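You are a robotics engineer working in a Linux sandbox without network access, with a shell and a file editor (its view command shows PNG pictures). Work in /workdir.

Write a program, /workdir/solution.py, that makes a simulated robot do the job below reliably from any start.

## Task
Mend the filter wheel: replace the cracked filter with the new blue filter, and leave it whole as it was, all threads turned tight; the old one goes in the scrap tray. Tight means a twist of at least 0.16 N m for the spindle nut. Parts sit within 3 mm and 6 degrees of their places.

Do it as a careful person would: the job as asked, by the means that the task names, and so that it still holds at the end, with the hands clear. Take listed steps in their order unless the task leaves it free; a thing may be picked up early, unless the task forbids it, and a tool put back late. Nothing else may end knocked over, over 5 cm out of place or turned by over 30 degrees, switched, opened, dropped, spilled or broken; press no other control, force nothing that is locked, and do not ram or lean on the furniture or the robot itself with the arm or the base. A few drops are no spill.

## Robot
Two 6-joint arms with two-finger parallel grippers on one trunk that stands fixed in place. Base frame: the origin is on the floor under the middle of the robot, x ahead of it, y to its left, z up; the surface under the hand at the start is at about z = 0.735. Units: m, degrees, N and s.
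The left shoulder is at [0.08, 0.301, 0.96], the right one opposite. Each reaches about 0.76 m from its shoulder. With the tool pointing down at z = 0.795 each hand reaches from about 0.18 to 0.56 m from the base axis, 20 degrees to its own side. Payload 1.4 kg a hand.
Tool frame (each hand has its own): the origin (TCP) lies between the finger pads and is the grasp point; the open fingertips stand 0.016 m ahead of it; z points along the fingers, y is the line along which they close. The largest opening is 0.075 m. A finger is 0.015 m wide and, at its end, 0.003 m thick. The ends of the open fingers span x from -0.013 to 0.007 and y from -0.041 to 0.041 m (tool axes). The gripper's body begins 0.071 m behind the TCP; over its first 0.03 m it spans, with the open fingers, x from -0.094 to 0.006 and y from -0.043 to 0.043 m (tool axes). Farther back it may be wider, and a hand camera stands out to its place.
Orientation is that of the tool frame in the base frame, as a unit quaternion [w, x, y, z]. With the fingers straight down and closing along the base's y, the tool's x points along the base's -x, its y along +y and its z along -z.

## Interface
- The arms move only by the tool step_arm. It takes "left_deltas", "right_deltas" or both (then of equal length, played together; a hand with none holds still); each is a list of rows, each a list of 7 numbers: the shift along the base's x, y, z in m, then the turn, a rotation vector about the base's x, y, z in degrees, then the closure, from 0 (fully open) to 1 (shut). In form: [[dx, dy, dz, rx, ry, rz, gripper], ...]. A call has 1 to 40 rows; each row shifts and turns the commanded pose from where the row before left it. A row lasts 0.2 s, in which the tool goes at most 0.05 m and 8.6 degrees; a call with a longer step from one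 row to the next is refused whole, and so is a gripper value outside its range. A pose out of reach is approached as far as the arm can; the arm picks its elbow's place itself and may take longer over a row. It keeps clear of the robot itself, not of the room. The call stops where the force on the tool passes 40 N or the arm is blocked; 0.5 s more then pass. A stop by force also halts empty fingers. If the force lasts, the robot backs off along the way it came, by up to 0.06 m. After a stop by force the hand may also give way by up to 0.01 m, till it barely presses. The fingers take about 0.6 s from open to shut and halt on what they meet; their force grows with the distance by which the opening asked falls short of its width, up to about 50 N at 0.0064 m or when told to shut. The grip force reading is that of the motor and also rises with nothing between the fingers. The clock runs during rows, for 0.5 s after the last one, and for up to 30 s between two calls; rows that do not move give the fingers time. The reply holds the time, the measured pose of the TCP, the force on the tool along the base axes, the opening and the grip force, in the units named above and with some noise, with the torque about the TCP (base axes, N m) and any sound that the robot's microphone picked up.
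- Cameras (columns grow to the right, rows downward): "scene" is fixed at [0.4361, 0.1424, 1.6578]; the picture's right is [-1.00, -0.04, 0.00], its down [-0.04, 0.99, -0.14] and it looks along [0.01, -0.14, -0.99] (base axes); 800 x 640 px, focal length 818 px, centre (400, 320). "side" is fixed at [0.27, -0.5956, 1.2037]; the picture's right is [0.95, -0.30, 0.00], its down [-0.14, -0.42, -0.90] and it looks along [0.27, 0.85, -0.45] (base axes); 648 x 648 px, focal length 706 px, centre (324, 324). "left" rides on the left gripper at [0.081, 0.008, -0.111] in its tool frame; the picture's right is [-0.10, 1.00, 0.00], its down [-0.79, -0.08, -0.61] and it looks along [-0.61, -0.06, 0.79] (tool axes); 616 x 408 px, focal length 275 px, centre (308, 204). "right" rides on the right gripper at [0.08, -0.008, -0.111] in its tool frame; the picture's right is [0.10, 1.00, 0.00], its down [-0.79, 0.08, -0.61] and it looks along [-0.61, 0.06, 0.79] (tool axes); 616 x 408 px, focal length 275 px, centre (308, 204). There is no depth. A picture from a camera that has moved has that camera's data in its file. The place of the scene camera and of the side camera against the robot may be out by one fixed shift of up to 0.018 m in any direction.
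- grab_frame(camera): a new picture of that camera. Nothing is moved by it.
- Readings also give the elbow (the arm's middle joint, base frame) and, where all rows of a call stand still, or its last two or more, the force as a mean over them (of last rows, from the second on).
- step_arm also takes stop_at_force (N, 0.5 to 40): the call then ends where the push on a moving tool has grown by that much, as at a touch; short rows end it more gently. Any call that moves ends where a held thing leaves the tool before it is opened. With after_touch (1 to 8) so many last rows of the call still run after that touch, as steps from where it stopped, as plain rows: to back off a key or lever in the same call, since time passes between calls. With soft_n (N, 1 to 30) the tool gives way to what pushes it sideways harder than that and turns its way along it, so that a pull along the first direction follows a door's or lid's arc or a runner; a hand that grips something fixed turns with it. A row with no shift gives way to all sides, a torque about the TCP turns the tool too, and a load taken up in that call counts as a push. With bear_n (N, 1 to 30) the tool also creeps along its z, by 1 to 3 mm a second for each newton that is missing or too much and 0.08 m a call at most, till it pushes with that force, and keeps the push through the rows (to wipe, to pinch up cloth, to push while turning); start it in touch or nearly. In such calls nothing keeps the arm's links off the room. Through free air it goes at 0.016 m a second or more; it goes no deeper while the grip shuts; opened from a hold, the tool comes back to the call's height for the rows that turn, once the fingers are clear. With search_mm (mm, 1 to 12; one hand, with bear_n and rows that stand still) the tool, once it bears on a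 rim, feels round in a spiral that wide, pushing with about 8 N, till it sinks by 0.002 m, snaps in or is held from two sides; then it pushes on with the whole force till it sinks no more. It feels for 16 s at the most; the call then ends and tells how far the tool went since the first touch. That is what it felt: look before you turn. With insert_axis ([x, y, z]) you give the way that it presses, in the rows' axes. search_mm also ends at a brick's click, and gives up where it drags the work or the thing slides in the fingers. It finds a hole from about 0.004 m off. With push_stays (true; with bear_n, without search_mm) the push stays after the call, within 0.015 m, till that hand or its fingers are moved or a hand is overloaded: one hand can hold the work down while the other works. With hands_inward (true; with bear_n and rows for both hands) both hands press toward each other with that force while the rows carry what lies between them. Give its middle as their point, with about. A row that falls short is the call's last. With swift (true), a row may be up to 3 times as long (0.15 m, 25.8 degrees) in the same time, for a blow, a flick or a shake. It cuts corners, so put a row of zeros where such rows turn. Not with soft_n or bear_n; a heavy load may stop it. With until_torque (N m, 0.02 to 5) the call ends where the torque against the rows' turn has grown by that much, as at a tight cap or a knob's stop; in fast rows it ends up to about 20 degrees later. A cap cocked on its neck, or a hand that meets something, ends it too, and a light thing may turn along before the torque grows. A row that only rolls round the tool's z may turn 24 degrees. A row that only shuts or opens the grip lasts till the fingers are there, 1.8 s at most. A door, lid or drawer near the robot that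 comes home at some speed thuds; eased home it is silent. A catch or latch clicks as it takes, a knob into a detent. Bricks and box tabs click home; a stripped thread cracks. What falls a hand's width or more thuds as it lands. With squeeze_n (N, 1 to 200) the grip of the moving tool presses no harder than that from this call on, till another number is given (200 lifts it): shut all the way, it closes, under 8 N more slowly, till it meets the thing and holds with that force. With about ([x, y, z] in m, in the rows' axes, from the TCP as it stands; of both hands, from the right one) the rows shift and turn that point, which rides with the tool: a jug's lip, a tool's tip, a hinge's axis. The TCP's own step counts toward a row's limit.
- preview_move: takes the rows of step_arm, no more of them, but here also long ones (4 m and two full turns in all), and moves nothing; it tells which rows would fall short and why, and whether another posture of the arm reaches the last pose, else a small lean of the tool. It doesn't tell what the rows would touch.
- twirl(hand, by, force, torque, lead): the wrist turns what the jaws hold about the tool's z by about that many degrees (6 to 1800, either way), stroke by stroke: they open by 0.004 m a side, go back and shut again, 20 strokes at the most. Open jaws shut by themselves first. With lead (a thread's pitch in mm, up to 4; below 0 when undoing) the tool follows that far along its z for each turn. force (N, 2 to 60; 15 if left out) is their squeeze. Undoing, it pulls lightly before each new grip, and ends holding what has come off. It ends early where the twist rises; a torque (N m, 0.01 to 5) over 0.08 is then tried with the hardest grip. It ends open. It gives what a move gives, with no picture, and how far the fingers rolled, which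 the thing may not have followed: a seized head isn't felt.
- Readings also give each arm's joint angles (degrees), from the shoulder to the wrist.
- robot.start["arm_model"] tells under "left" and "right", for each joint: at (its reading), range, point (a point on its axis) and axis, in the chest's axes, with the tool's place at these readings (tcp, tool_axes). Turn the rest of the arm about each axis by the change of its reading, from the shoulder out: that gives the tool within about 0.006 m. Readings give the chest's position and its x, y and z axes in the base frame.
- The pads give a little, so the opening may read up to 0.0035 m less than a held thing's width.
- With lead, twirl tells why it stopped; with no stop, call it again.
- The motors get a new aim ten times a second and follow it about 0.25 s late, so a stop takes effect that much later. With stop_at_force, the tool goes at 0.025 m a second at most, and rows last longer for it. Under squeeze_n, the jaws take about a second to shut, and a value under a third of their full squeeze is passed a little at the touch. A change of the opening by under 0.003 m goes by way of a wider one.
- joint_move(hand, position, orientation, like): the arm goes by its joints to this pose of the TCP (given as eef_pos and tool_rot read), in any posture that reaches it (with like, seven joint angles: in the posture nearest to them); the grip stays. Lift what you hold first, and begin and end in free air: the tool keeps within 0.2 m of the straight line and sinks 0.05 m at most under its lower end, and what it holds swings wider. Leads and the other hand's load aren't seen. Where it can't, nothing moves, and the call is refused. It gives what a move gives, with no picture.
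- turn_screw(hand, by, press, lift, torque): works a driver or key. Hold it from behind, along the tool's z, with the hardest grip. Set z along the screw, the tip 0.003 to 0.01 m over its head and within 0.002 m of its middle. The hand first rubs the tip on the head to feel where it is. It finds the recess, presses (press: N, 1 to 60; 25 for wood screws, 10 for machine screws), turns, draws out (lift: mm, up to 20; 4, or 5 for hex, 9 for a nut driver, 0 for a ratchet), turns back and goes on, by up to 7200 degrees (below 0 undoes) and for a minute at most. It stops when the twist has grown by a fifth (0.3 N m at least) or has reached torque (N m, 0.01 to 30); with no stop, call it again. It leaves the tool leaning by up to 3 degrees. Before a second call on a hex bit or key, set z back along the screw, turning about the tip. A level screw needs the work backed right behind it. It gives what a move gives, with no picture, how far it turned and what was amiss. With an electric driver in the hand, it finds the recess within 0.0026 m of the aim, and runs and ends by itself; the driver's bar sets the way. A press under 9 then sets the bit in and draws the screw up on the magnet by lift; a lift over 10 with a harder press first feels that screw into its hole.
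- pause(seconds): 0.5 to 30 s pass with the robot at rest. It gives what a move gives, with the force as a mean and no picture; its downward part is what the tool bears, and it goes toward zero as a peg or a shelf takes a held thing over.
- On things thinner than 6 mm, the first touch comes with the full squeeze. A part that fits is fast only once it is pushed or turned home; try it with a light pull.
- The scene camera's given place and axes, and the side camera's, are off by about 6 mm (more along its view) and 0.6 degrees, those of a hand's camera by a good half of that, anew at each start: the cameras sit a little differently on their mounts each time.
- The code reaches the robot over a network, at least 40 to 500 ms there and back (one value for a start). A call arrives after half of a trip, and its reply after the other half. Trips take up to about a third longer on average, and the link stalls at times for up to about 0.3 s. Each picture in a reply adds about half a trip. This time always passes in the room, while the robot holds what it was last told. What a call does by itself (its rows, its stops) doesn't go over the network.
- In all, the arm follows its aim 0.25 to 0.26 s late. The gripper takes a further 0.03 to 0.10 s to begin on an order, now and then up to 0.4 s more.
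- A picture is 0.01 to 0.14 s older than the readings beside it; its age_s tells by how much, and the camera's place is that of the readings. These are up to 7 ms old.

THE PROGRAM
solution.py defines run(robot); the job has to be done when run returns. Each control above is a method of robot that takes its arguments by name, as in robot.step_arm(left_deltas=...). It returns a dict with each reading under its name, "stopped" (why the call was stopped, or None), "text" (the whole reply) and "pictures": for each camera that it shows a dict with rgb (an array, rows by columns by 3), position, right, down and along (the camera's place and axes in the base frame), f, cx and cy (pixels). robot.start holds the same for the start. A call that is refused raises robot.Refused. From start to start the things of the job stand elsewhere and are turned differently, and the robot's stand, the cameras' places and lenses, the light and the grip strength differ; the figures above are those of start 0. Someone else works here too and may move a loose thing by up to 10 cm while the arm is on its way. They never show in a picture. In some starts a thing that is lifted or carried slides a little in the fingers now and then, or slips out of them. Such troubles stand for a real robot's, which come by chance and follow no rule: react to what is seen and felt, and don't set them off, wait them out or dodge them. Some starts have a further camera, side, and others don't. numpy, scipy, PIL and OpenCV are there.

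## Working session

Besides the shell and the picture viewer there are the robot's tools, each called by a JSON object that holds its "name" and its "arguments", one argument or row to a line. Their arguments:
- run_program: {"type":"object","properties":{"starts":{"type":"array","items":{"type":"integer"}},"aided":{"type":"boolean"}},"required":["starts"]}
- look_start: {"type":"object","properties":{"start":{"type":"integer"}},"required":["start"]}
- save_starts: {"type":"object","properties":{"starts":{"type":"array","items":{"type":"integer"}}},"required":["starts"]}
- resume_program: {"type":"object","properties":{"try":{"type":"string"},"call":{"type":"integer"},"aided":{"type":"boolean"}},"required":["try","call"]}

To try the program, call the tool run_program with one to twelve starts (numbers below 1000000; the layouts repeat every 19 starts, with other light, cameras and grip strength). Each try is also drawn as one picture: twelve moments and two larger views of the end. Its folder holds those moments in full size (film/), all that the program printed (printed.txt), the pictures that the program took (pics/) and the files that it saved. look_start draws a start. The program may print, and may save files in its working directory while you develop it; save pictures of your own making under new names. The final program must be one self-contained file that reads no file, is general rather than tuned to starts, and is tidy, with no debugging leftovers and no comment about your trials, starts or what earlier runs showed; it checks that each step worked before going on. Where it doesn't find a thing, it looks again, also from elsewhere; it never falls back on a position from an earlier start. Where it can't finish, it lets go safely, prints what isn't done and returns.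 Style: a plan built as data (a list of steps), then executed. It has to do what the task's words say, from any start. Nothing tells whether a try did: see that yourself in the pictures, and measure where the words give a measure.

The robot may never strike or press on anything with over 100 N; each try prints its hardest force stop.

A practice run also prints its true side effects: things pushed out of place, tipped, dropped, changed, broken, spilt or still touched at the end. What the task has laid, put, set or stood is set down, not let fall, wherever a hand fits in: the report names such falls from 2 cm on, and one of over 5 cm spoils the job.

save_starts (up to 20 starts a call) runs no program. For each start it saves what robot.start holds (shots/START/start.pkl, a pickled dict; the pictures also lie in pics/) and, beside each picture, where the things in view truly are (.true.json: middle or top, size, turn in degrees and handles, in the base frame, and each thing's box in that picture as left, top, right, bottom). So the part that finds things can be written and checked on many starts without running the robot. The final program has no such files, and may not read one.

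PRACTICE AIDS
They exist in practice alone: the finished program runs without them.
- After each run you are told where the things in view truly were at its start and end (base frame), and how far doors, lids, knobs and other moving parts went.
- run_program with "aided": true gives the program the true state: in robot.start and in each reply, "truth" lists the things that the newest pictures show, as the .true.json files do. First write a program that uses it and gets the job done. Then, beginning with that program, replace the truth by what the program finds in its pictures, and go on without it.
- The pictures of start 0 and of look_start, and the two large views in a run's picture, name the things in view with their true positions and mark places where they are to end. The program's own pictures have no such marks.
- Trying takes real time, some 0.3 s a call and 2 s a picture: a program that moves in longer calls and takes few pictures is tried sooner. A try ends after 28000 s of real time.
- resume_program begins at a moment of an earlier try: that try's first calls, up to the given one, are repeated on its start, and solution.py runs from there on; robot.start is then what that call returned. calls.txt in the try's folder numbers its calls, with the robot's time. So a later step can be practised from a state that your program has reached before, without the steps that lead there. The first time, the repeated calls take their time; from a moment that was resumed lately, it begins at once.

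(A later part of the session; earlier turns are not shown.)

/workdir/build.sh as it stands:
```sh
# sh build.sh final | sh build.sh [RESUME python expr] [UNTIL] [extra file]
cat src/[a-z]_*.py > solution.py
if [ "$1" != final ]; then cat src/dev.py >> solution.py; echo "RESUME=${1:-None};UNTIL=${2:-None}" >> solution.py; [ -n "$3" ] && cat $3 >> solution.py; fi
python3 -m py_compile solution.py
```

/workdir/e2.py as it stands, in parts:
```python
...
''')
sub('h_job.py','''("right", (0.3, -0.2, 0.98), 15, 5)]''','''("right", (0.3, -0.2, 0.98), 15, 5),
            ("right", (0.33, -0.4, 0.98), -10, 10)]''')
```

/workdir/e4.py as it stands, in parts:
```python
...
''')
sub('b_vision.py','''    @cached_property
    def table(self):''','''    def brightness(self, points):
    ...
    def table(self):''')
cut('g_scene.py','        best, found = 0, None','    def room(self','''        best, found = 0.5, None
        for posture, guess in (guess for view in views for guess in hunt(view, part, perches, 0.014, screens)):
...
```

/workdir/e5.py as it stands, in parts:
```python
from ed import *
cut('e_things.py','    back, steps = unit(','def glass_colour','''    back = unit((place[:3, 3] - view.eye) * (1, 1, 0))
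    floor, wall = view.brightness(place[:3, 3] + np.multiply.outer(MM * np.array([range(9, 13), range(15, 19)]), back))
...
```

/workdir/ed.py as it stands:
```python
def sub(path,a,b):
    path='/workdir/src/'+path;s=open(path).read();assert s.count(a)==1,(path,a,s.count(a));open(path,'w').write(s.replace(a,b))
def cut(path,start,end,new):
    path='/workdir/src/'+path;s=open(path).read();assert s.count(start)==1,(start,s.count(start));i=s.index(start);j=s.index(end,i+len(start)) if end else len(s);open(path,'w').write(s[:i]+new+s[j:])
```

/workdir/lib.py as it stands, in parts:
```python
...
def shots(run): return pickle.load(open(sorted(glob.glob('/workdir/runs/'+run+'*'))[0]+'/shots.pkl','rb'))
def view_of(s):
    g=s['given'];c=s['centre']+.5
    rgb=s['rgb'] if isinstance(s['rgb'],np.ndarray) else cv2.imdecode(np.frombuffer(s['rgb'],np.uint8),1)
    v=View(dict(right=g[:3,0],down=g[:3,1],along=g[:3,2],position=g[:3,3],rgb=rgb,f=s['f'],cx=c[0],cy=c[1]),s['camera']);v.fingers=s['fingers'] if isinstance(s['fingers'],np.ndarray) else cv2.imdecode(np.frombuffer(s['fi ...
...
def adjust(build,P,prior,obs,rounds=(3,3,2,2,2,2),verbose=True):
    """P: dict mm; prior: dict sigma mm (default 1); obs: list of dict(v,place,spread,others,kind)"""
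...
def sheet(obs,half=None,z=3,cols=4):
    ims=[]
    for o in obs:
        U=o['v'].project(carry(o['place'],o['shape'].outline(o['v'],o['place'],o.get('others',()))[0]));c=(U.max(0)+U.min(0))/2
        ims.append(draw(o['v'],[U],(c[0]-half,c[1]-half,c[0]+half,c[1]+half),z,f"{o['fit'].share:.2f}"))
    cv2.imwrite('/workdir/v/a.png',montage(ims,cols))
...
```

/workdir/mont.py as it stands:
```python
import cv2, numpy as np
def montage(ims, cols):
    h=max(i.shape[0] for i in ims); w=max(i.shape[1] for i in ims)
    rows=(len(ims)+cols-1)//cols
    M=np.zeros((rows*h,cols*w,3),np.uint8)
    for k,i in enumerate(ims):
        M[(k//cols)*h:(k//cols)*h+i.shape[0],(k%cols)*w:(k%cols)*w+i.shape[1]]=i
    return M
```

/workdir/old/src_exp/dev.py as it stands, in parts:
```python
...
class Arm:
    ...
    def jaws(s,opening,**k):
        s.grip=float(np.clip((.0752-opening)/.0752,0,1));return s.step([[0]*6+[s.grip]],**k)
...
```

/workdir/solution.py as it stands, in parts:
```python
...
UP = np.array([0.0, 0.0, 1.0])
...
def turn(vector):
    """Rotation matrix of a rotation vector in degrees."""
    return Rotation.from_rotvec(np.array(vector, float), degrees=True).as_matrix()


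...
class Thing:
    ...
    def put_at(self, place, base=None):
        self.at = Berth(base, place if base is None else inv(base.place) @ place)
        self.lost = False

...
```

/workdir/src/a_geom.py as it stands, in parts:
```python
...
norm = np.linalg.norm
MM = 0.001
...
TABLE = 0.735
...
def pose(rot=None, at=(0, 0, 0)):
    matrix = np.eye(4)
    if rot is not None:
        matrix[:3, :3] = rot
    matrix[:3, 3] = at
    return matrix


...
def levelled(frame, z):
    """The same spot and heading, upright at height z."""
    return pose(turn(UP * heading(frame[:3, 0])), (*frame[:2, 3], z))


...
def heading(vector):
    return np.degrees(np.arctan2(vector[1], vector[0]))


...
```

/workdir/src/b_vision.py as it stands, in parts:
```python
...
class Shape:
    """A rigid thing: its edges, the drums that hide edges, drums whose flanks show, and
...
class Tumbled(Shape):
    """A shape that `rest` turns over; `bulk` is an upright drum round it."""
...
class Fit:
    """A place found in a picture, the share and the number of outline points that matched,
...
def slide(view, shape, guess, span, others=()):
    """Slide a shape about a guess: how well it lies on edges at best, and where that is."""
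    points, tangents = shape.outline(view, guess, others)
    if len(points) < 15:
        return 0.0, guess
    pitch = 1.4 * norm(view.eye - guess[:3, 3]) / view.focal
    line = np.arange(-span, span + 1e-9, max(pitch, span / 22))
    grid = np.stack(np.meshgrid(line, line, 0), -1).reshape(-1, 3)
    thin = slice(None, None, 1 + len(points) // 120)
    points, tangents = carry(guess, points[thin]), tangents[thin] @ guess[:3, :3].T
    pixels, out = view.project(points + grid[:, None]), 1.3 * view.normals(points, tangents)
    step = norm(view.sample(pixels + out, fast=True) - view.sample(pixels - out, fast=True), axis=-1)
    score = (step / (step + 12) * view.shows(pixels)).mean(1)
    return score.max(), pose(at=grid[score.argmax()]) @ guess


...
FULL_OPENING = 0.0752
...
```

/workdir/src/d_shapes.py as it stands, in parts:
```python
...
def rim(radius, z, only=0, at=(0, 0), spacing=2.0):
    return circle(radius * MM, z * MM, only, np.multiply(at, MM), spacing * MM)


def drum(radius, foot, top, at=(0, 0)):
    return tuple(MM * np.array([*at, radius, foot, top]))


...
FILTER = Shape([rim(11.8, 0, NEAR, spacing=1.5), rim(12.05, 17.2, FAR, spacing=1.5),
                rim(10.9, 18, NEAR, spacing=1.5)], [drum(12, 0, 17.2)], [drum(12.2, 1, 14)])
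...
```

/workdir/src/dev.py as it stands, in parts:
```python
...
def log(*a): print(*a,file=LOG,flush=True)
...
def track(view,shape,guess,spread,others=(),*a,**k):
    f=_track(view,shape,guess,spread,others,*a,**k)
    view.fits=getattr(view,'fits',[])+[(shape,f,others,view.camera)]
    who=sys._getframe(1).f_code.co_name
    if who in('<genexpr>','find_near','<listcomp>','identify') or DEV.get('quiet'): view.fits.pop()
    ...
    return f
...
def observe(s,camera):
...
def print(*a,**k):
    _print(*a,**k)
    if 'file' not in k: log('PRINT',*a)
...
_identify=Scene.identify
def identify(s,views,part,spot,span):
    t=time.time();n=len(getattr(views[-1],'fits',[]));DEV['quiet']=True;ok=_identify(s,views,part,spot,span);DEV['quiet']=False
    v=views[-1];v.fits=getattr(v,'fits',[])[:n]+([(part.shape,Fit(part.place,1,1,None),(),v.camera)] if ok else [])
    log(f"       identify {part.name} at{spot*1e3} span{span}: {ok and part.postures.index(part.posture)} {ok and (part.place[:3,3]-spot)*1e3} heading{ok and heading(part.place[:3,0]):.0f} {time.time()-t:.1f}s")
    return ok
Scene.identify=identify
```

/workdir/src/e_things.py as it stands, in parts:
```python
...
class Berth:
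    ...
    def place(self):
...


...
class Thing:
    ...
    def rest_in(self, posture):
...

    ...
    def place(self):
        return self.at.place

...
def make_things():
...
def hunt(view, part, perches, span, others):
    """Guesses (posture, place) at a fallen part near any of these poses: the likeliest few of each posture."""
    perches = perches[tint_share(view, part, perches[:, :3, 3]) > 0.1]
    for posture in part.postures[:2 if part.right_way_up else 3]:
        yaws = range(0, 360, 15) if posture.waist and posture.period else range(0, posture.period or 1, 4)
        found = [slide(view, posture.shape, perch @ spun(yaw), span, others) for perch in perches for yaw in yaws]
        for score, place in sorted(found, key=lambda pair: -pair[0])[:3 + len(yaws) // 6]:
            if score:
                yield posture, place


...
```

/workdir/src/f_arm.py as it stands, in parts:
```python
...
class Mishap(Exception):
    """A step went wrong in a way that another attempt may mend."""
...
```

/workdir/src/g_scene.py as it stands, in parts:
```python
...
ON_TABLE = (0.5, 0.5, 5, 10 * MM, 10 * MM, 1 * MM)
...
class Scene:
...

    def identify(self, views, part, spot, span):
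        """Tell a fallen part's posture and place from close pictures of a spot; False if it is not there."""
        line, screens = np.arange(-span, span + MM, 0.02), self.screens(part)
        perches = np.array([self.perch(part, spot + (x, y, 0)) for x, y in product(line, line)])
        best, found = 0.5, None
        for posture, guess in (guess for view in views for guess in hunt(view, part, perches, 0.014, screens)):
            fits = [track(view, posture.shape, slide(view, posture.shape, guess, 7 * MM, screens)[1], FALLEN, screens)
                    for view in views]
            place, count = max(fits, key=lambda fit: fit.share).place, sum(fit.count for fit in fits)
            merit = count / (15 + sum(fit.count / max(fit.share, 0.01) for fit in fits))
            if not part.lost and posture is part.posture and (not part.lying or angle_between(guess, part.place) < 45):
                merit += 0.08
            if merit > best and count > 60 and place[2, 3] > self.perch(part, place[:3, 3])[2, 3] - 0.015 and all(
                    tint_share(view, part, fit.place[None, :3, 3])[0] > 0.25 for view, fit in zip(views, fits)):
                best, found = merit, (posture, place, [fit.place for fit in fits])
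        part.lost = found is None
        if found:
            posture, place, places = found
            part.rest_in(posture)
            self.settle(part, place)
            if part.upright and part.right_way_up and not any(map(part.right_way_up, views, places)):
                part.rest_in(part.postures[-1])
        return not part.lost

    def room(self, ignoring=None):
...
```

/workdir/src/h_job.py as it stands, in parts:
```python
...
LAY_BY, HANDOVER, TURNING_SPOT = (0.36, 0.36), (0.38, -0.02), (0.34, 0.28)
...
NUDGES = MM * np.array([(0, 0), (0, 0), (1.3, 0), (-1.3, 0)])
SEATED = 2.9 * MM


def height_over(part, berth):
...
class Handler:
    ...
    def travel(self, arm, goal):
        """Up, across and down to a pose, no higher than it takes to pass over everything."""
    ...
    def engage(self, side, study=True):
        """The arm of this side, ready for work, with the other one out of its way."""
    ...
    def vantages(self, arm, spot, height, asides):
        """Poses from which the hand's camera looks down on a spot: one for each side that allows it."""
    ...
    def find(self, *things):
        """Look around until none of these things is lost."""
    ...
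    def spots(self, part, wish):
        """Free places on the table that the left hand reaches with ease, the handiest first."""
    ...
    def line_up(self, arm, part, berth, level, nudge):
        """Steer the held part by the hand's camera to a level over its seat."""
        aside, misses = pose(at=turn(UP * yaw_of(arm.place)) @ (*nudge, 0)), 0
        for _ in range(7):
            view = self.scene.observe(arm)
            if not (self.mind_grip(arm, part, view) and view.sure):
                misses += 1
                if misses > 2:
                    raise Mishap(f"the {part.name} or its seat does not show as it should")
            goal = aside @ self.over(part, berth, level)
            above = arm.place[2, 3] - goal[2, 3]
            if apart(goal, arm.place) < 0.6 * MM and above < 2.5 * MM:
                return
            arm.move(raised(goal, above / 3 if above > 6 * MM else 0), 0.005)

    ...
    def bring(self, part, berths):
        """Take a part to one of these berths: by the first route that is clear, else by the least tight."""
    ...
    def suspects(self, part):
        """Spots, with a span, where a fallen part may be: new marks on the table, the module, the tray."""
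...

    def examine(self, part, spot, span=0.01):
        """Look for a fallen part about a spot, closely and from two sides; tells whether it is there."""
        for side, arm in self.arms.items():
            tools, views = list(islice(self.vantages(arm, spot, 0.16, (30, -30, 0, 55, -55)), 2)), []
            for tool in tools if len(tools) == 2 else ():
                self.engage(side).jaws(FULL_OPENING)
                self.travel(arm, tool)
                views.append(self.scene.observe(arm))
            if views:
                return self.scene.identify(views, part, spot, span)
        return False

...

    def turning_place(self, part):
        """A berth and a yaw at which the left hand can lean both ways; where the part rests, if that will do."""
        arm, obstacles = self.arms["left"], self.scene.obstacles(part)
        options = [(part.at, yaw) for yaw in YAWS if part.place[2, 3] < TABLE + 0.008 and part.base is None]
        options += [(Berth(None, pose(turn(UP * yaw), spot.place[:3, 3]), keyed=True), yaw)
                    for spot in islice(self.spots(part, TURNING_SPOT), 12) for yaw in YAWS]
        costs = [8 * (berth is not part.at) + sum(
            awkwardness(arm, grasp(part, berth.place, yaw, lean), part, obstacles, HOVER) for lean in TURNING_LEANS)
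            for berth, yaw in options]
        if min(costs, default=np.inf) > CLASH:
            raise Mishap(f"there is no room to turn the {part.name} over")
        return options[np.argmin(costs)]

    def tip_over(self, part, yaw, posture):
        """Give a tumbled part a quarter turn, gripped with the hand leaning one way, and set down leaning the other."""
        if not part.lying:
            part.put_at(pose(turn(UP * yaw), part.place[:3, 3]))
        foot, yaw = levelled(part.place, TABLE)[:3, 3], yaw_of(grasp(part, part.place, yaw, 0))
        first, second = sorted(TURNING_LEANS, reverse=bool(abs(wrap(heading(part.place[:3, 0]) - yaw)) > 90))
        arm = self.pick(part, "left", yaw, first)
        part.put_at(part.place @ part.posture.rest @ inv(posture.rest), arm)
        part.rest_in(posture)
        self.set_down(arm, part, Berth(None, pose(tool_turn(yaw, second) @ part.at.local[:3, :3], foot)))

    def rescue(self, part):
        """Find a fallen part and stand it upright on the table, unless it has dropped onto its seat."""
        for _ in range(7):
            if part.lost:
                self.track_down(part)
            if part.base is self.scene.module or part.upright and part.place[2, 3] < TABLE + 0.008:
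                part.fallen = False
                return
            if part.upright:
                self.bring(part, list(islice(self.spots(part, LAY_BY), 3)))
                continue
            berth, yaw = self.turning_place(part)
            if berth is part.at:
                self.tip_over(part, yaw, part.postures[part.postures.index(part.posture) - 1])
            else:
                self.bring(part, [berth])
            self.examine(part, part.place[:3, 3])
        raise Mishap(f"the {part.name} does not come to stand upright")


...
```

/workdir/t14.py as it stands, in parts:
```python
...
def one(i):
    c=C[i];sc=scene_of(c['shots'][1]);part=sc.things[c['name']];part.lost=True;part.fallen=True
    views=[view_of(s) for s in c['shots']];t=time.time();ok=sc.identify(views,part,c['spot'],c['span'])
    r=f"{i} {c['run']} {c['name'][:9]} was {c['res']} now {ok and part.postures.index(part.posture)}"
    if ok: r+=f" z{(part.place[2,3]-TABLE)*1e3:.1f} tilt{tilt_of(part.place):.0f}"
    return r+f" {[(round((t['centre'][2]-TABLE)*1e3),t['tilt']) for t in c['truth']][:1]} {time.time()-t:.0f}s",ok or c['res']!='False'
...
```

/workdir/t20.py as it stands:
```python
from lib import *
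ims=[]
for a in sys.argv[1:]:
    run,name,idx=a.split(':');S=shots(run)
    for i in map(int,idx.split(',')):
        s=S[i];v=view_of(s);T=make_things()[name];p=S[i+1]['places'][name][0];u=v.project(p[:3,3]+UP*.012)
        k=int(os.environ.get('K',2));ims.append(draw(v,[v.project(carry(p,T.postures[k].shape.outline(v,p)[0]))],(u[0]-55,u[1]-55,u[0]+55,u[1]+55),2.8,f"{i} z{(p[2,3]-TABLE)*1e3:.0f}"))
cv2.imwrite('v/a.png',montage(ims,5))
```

```bash
cd /workdir && cat > e.py <<'EOF'
from ed import *
sub('b_vision.py','''    return score.max(), pose(at=grid[score.argmax()]) @ guess''','''    return score.max() * count / (count + 12), pose(at=grid[score.argmax()]) @ guess''')
sub('b_vision.py','''    if len(points) < 15:
        return 0.0, guess''','''    if (count := len(points)) < 15:
        return 0.0, guess''')
sub('b_vision.py','1 + len(points) // 120','1 + count // 120')
sub('e_things.py','[:3 + len(yaws) // 6]','[:3 + len(perches) // 3 + len(yaws) // 6]')
cut('g_scene.py','    def identify(self','        line, screens','''    def identify(self, views, part, spot, span, least):
        """Tell a fallen part's posture and place from close pictures of a spot. Returns the merit of
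        the best fit; under `least`, the part is lost."""
''')
sub('g_scene.py','best, found = 0.5, None','best, found = 0, None')
sub('g_scene.py','''        part.lost = found is None
        if found:
''','''        part.lost = best < least
        if not part.lost:
''')
sub('g_scene.py','''                part.rest_in(part.postures[-1])
        return not part.lost
''','''                part.rest_in(part.postures[-1])
        return best
''')
cut('h_job.py','    def examine(self','    def turning_place','''    def examine(self, part, spot, span=0.01, least=LIKELY):
        """Look for a fallen part about a spot, closely and from two sides; returns the merit of the find."""
        for side, arm in self.arms.items():
            tools, views = list(islice(self.vantages(arm, spot, 0.16, (30, -30, 0, 55, -55)), 2)), []
            for tool in tools if len(tools) == 2 else ():
                self.engage(side).jaws(FULL_OPENING)
                self.travel(arm, tool)
                views.append(self.scene.observe(arm))
            if views:
                return self.scene.identify(views, part, spot, span, least)
        return 0

    def track_down(self, part):
        """Examine one suspect spot after another till a find is certain; else go back to the likeliest."""
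        part.rest_in(part.postures[0])
        visits = []
        for spot, span in self.suspects(part):
            if all(norm(spot - old) > 0.02 for _, old, _ in visits):
                visits.append((self.examine(part, spot, span, CERTAIN), spot, span))
            if not part.lost:
                return
        if part.lost and visits:
            self.examine(part, *max(visits, key=lambda visit: visit[0])[1:])
        if part.lost:
            raise Mishap(f"the fallen {part.name} is nowhere to be seen")

''')
sub('h_job.py','''        for _ in range(7):
            if part.lost:
                self.track_down(part)''','''        for _ in range(7):
            if not part.lost:
                self.examine(part, part.place[:3, 3])
            if part.lost:
                self.track_down(part)''')
sub('h_job.py','''                self.bring(part, list(islice(self.spots(part, LAY_BY), 3)))
                continue
''','''                self.bring(part, list(islice(self.spots(part, LAY_BY), 3)))
                break
''') if 0 else None
sub('h_job.py','''                self.bring(part, [berth])
            self.examine(part, part.place[:3, 3])
''','''                self.bring(part, [berth])
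''')
sub('h_job.py','SEATED = 2.9 * MM\n','SEATED = 2.9 * MM\nLIKELY, CERTAIN = 0.5, 0.57\n')
cut('dev.py','def identify(s,views','Scene.identify=identify','''def identify(s,views,part,spot,span,least):
    t=time.time();n=len(getattr(views[-1],'fits',[]));DEV['quiet']=True;m=_identify(s,views,part,spot,span,least);DEV['quiet']=False;ok=not part.lost
    v=views[-1];v.fits=getattr(v,'fits',[])[:n]+([(part.shape,Fit(part.place,1,1,None),(),v.camera)] if ok else [])
    log(f"       identify {part.name} at{spot*1e3} span{span}: {ok and part.postures.index(part.posture)} {ok and (part.place[:3,3]-spot)*1e3} heading{ok and heading(part.place[:3,0]):.0f} merit{m:.2f} {time.time()-t:.1f}s")
    return m
''')
EOF
python3 e.py && sed -i "s/ok=sc.identify(views,part,c\['spot'\],c\['span'\])/m=sc.identify(views,part,c['spot'],c['span'],.5);ok=not part.lost/; s/now {ok and part.postures.index(part.posture)}\"/now {ok and part.postures.index(part.posture)} m{m:.2f}\"/" t14.py && OMP_NUM_THREADS=1 python3 t14.py 225,229,137,144 ; K=2 python3 t20.py "037_start7:new filter:101,102,103,104,105,106,107,108,109,110"
```

```text
225 037_start2 spindle n was 2 now 0 m0.53 z54.1 tilt0 [] 16s
229 037_start4 spindle n was 2 now 2 m0.53 z50.9 tilt0 [] 16s
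137 037_start10 spindle n was 1 now 0 m0.57 z-0.7 tilt0 [] 3s
144 037_start11 baffle ri was False now 0 m0.67 z23.5 tilt0 [(30, 0)] 11s
```

View /workdir/v/a.png

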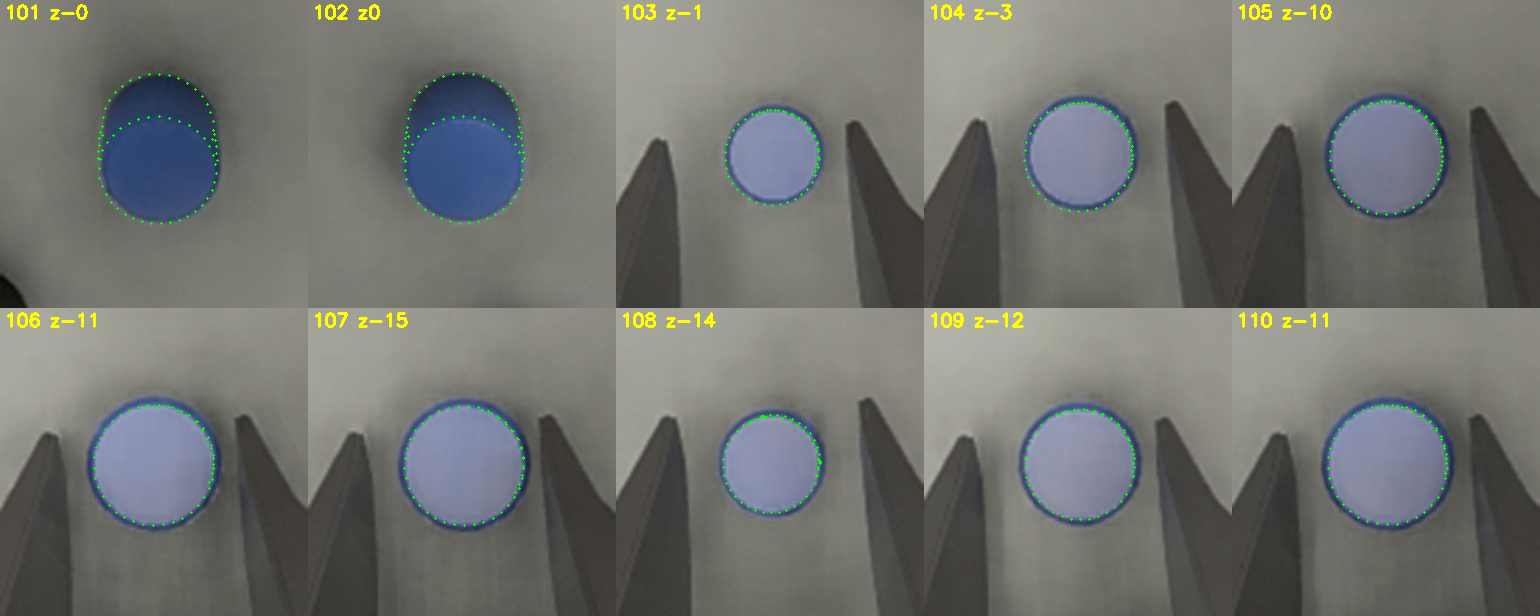

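```bash
cd /workdir && cat > t21.py <<'EOF'
from lib import *
S=shots('037_start7');T=make_things()['new filter'];inverted=T.postures[2].rest
def build(P,kind=None):
    Q={k:v/MM for k,v in P.items()}
    return Tumbled(Shape([rim(Q['r0'],Q['z0']),rim(Q['r1'],0),rim(12.05,17.2)],[drum(12,.8,17.2)],FILTER.flanks),inverted,drum(12.5,0,18))
p0=S[103]['places']['new filter'][0]
obs=[]
for i in (101,102,103,104,105,106,107,108,109,110):
    v=view_of(S[i]);sh=build(dict(r0=12*MM,z0=.8*MM,r1=10.8*MM));g=levelled(p0,TABLE)
    g=slide(v,sh,g,.008)[1];f=track(v,sh,g,ON_TABLE);print(i,f.share,f.count,(f.place-levelled(p0,TABLE))[:3,3]*1e3)
    obs.append(dict(v=v,place=f.place,spread=ON_TABLE))
P=adjust(build,dict(r0=12,z0=.8,r1=10.8),{},obs,rounds=(2,2,2,2))
print([(o['place']-levelled(p0,TABLE))[2,3].round(4) for o in obs])
sheet(obs,50,3,5)
EOF
python3 t21.py
```

```text
101 0.594059405940594 60 [-0.78  0.42  0.84]
102 0.6039603960396039 61 [-0.32  0.23  1.01]
103 0.5952380952380952 50 [-0.9   0.05 -1.88]
104 0.5882352941176471 50 [-0.39 -0.69 -3.28]
105 0.5783132530120482 48 [-0.25 -0.81 -3.05]
106 0.5903614457831325 49 [-1.03 -1.66 -3.07]
107 0.8625 69 [-4.41 -1.8  -1.34]
108 0.5465116279069767 47 [ 0.22  0.01 -3.  ]
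109 0.573170731707317 47 [-0.35  0.04 -2.04]
110 0.6385542168674698 53 [-0.11  0.19 -2.45]
r0=11.38(0.03) z0=0.49(0.14) r1=11.16(0.03)
shares [0.73 0.73 0.73 0.65 0.66 0.59 0.48 0.69 0.6  0.62]
[np.float64(0.0021), np.float64(0.0025), np.float64(-0.0038), np.float64(-0.0052), np.float64(-0.0047), np.float64(-0.0046), np.float64(-0.0052), np.float64(-0.0049), np.float64(-0.0043), np.float64(-0.0041)]
```

View /workdir/v/a.png

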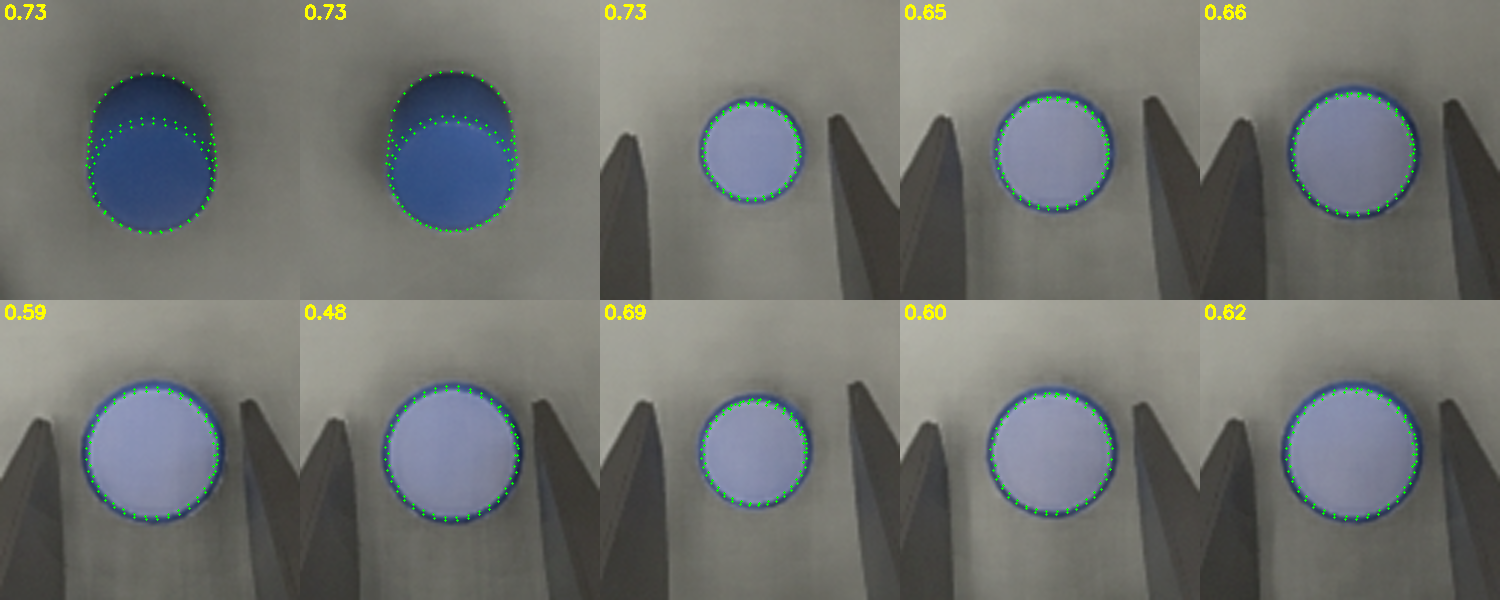

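```bash
cd /workdir && cat > e.py <<'EOF'
from ed import *
sub('h_job.py','part.put_at(pose(turn(UP * yaw), part.place[:3, 3]))','part.put_at(pose(turn(UP * (yaw + 180)), part.place[:3, 3]))')
sub('h_job.py','LIKELY, CERTAIN = 0.5, 0.57','LIKELY, CERTAIN = 0.5, 0.6')
EOF
python3 e.py && sh build.sh final && python3 -m pyflakes solution.py 2>&1 | head; awk 'length>120' solution.py | wc -l; (OMP_NUM_THREADS=1 nice python3 t14.py > t14.out 2>&1 &)
```

```text
python3.13: No module named pyflakes
1
```

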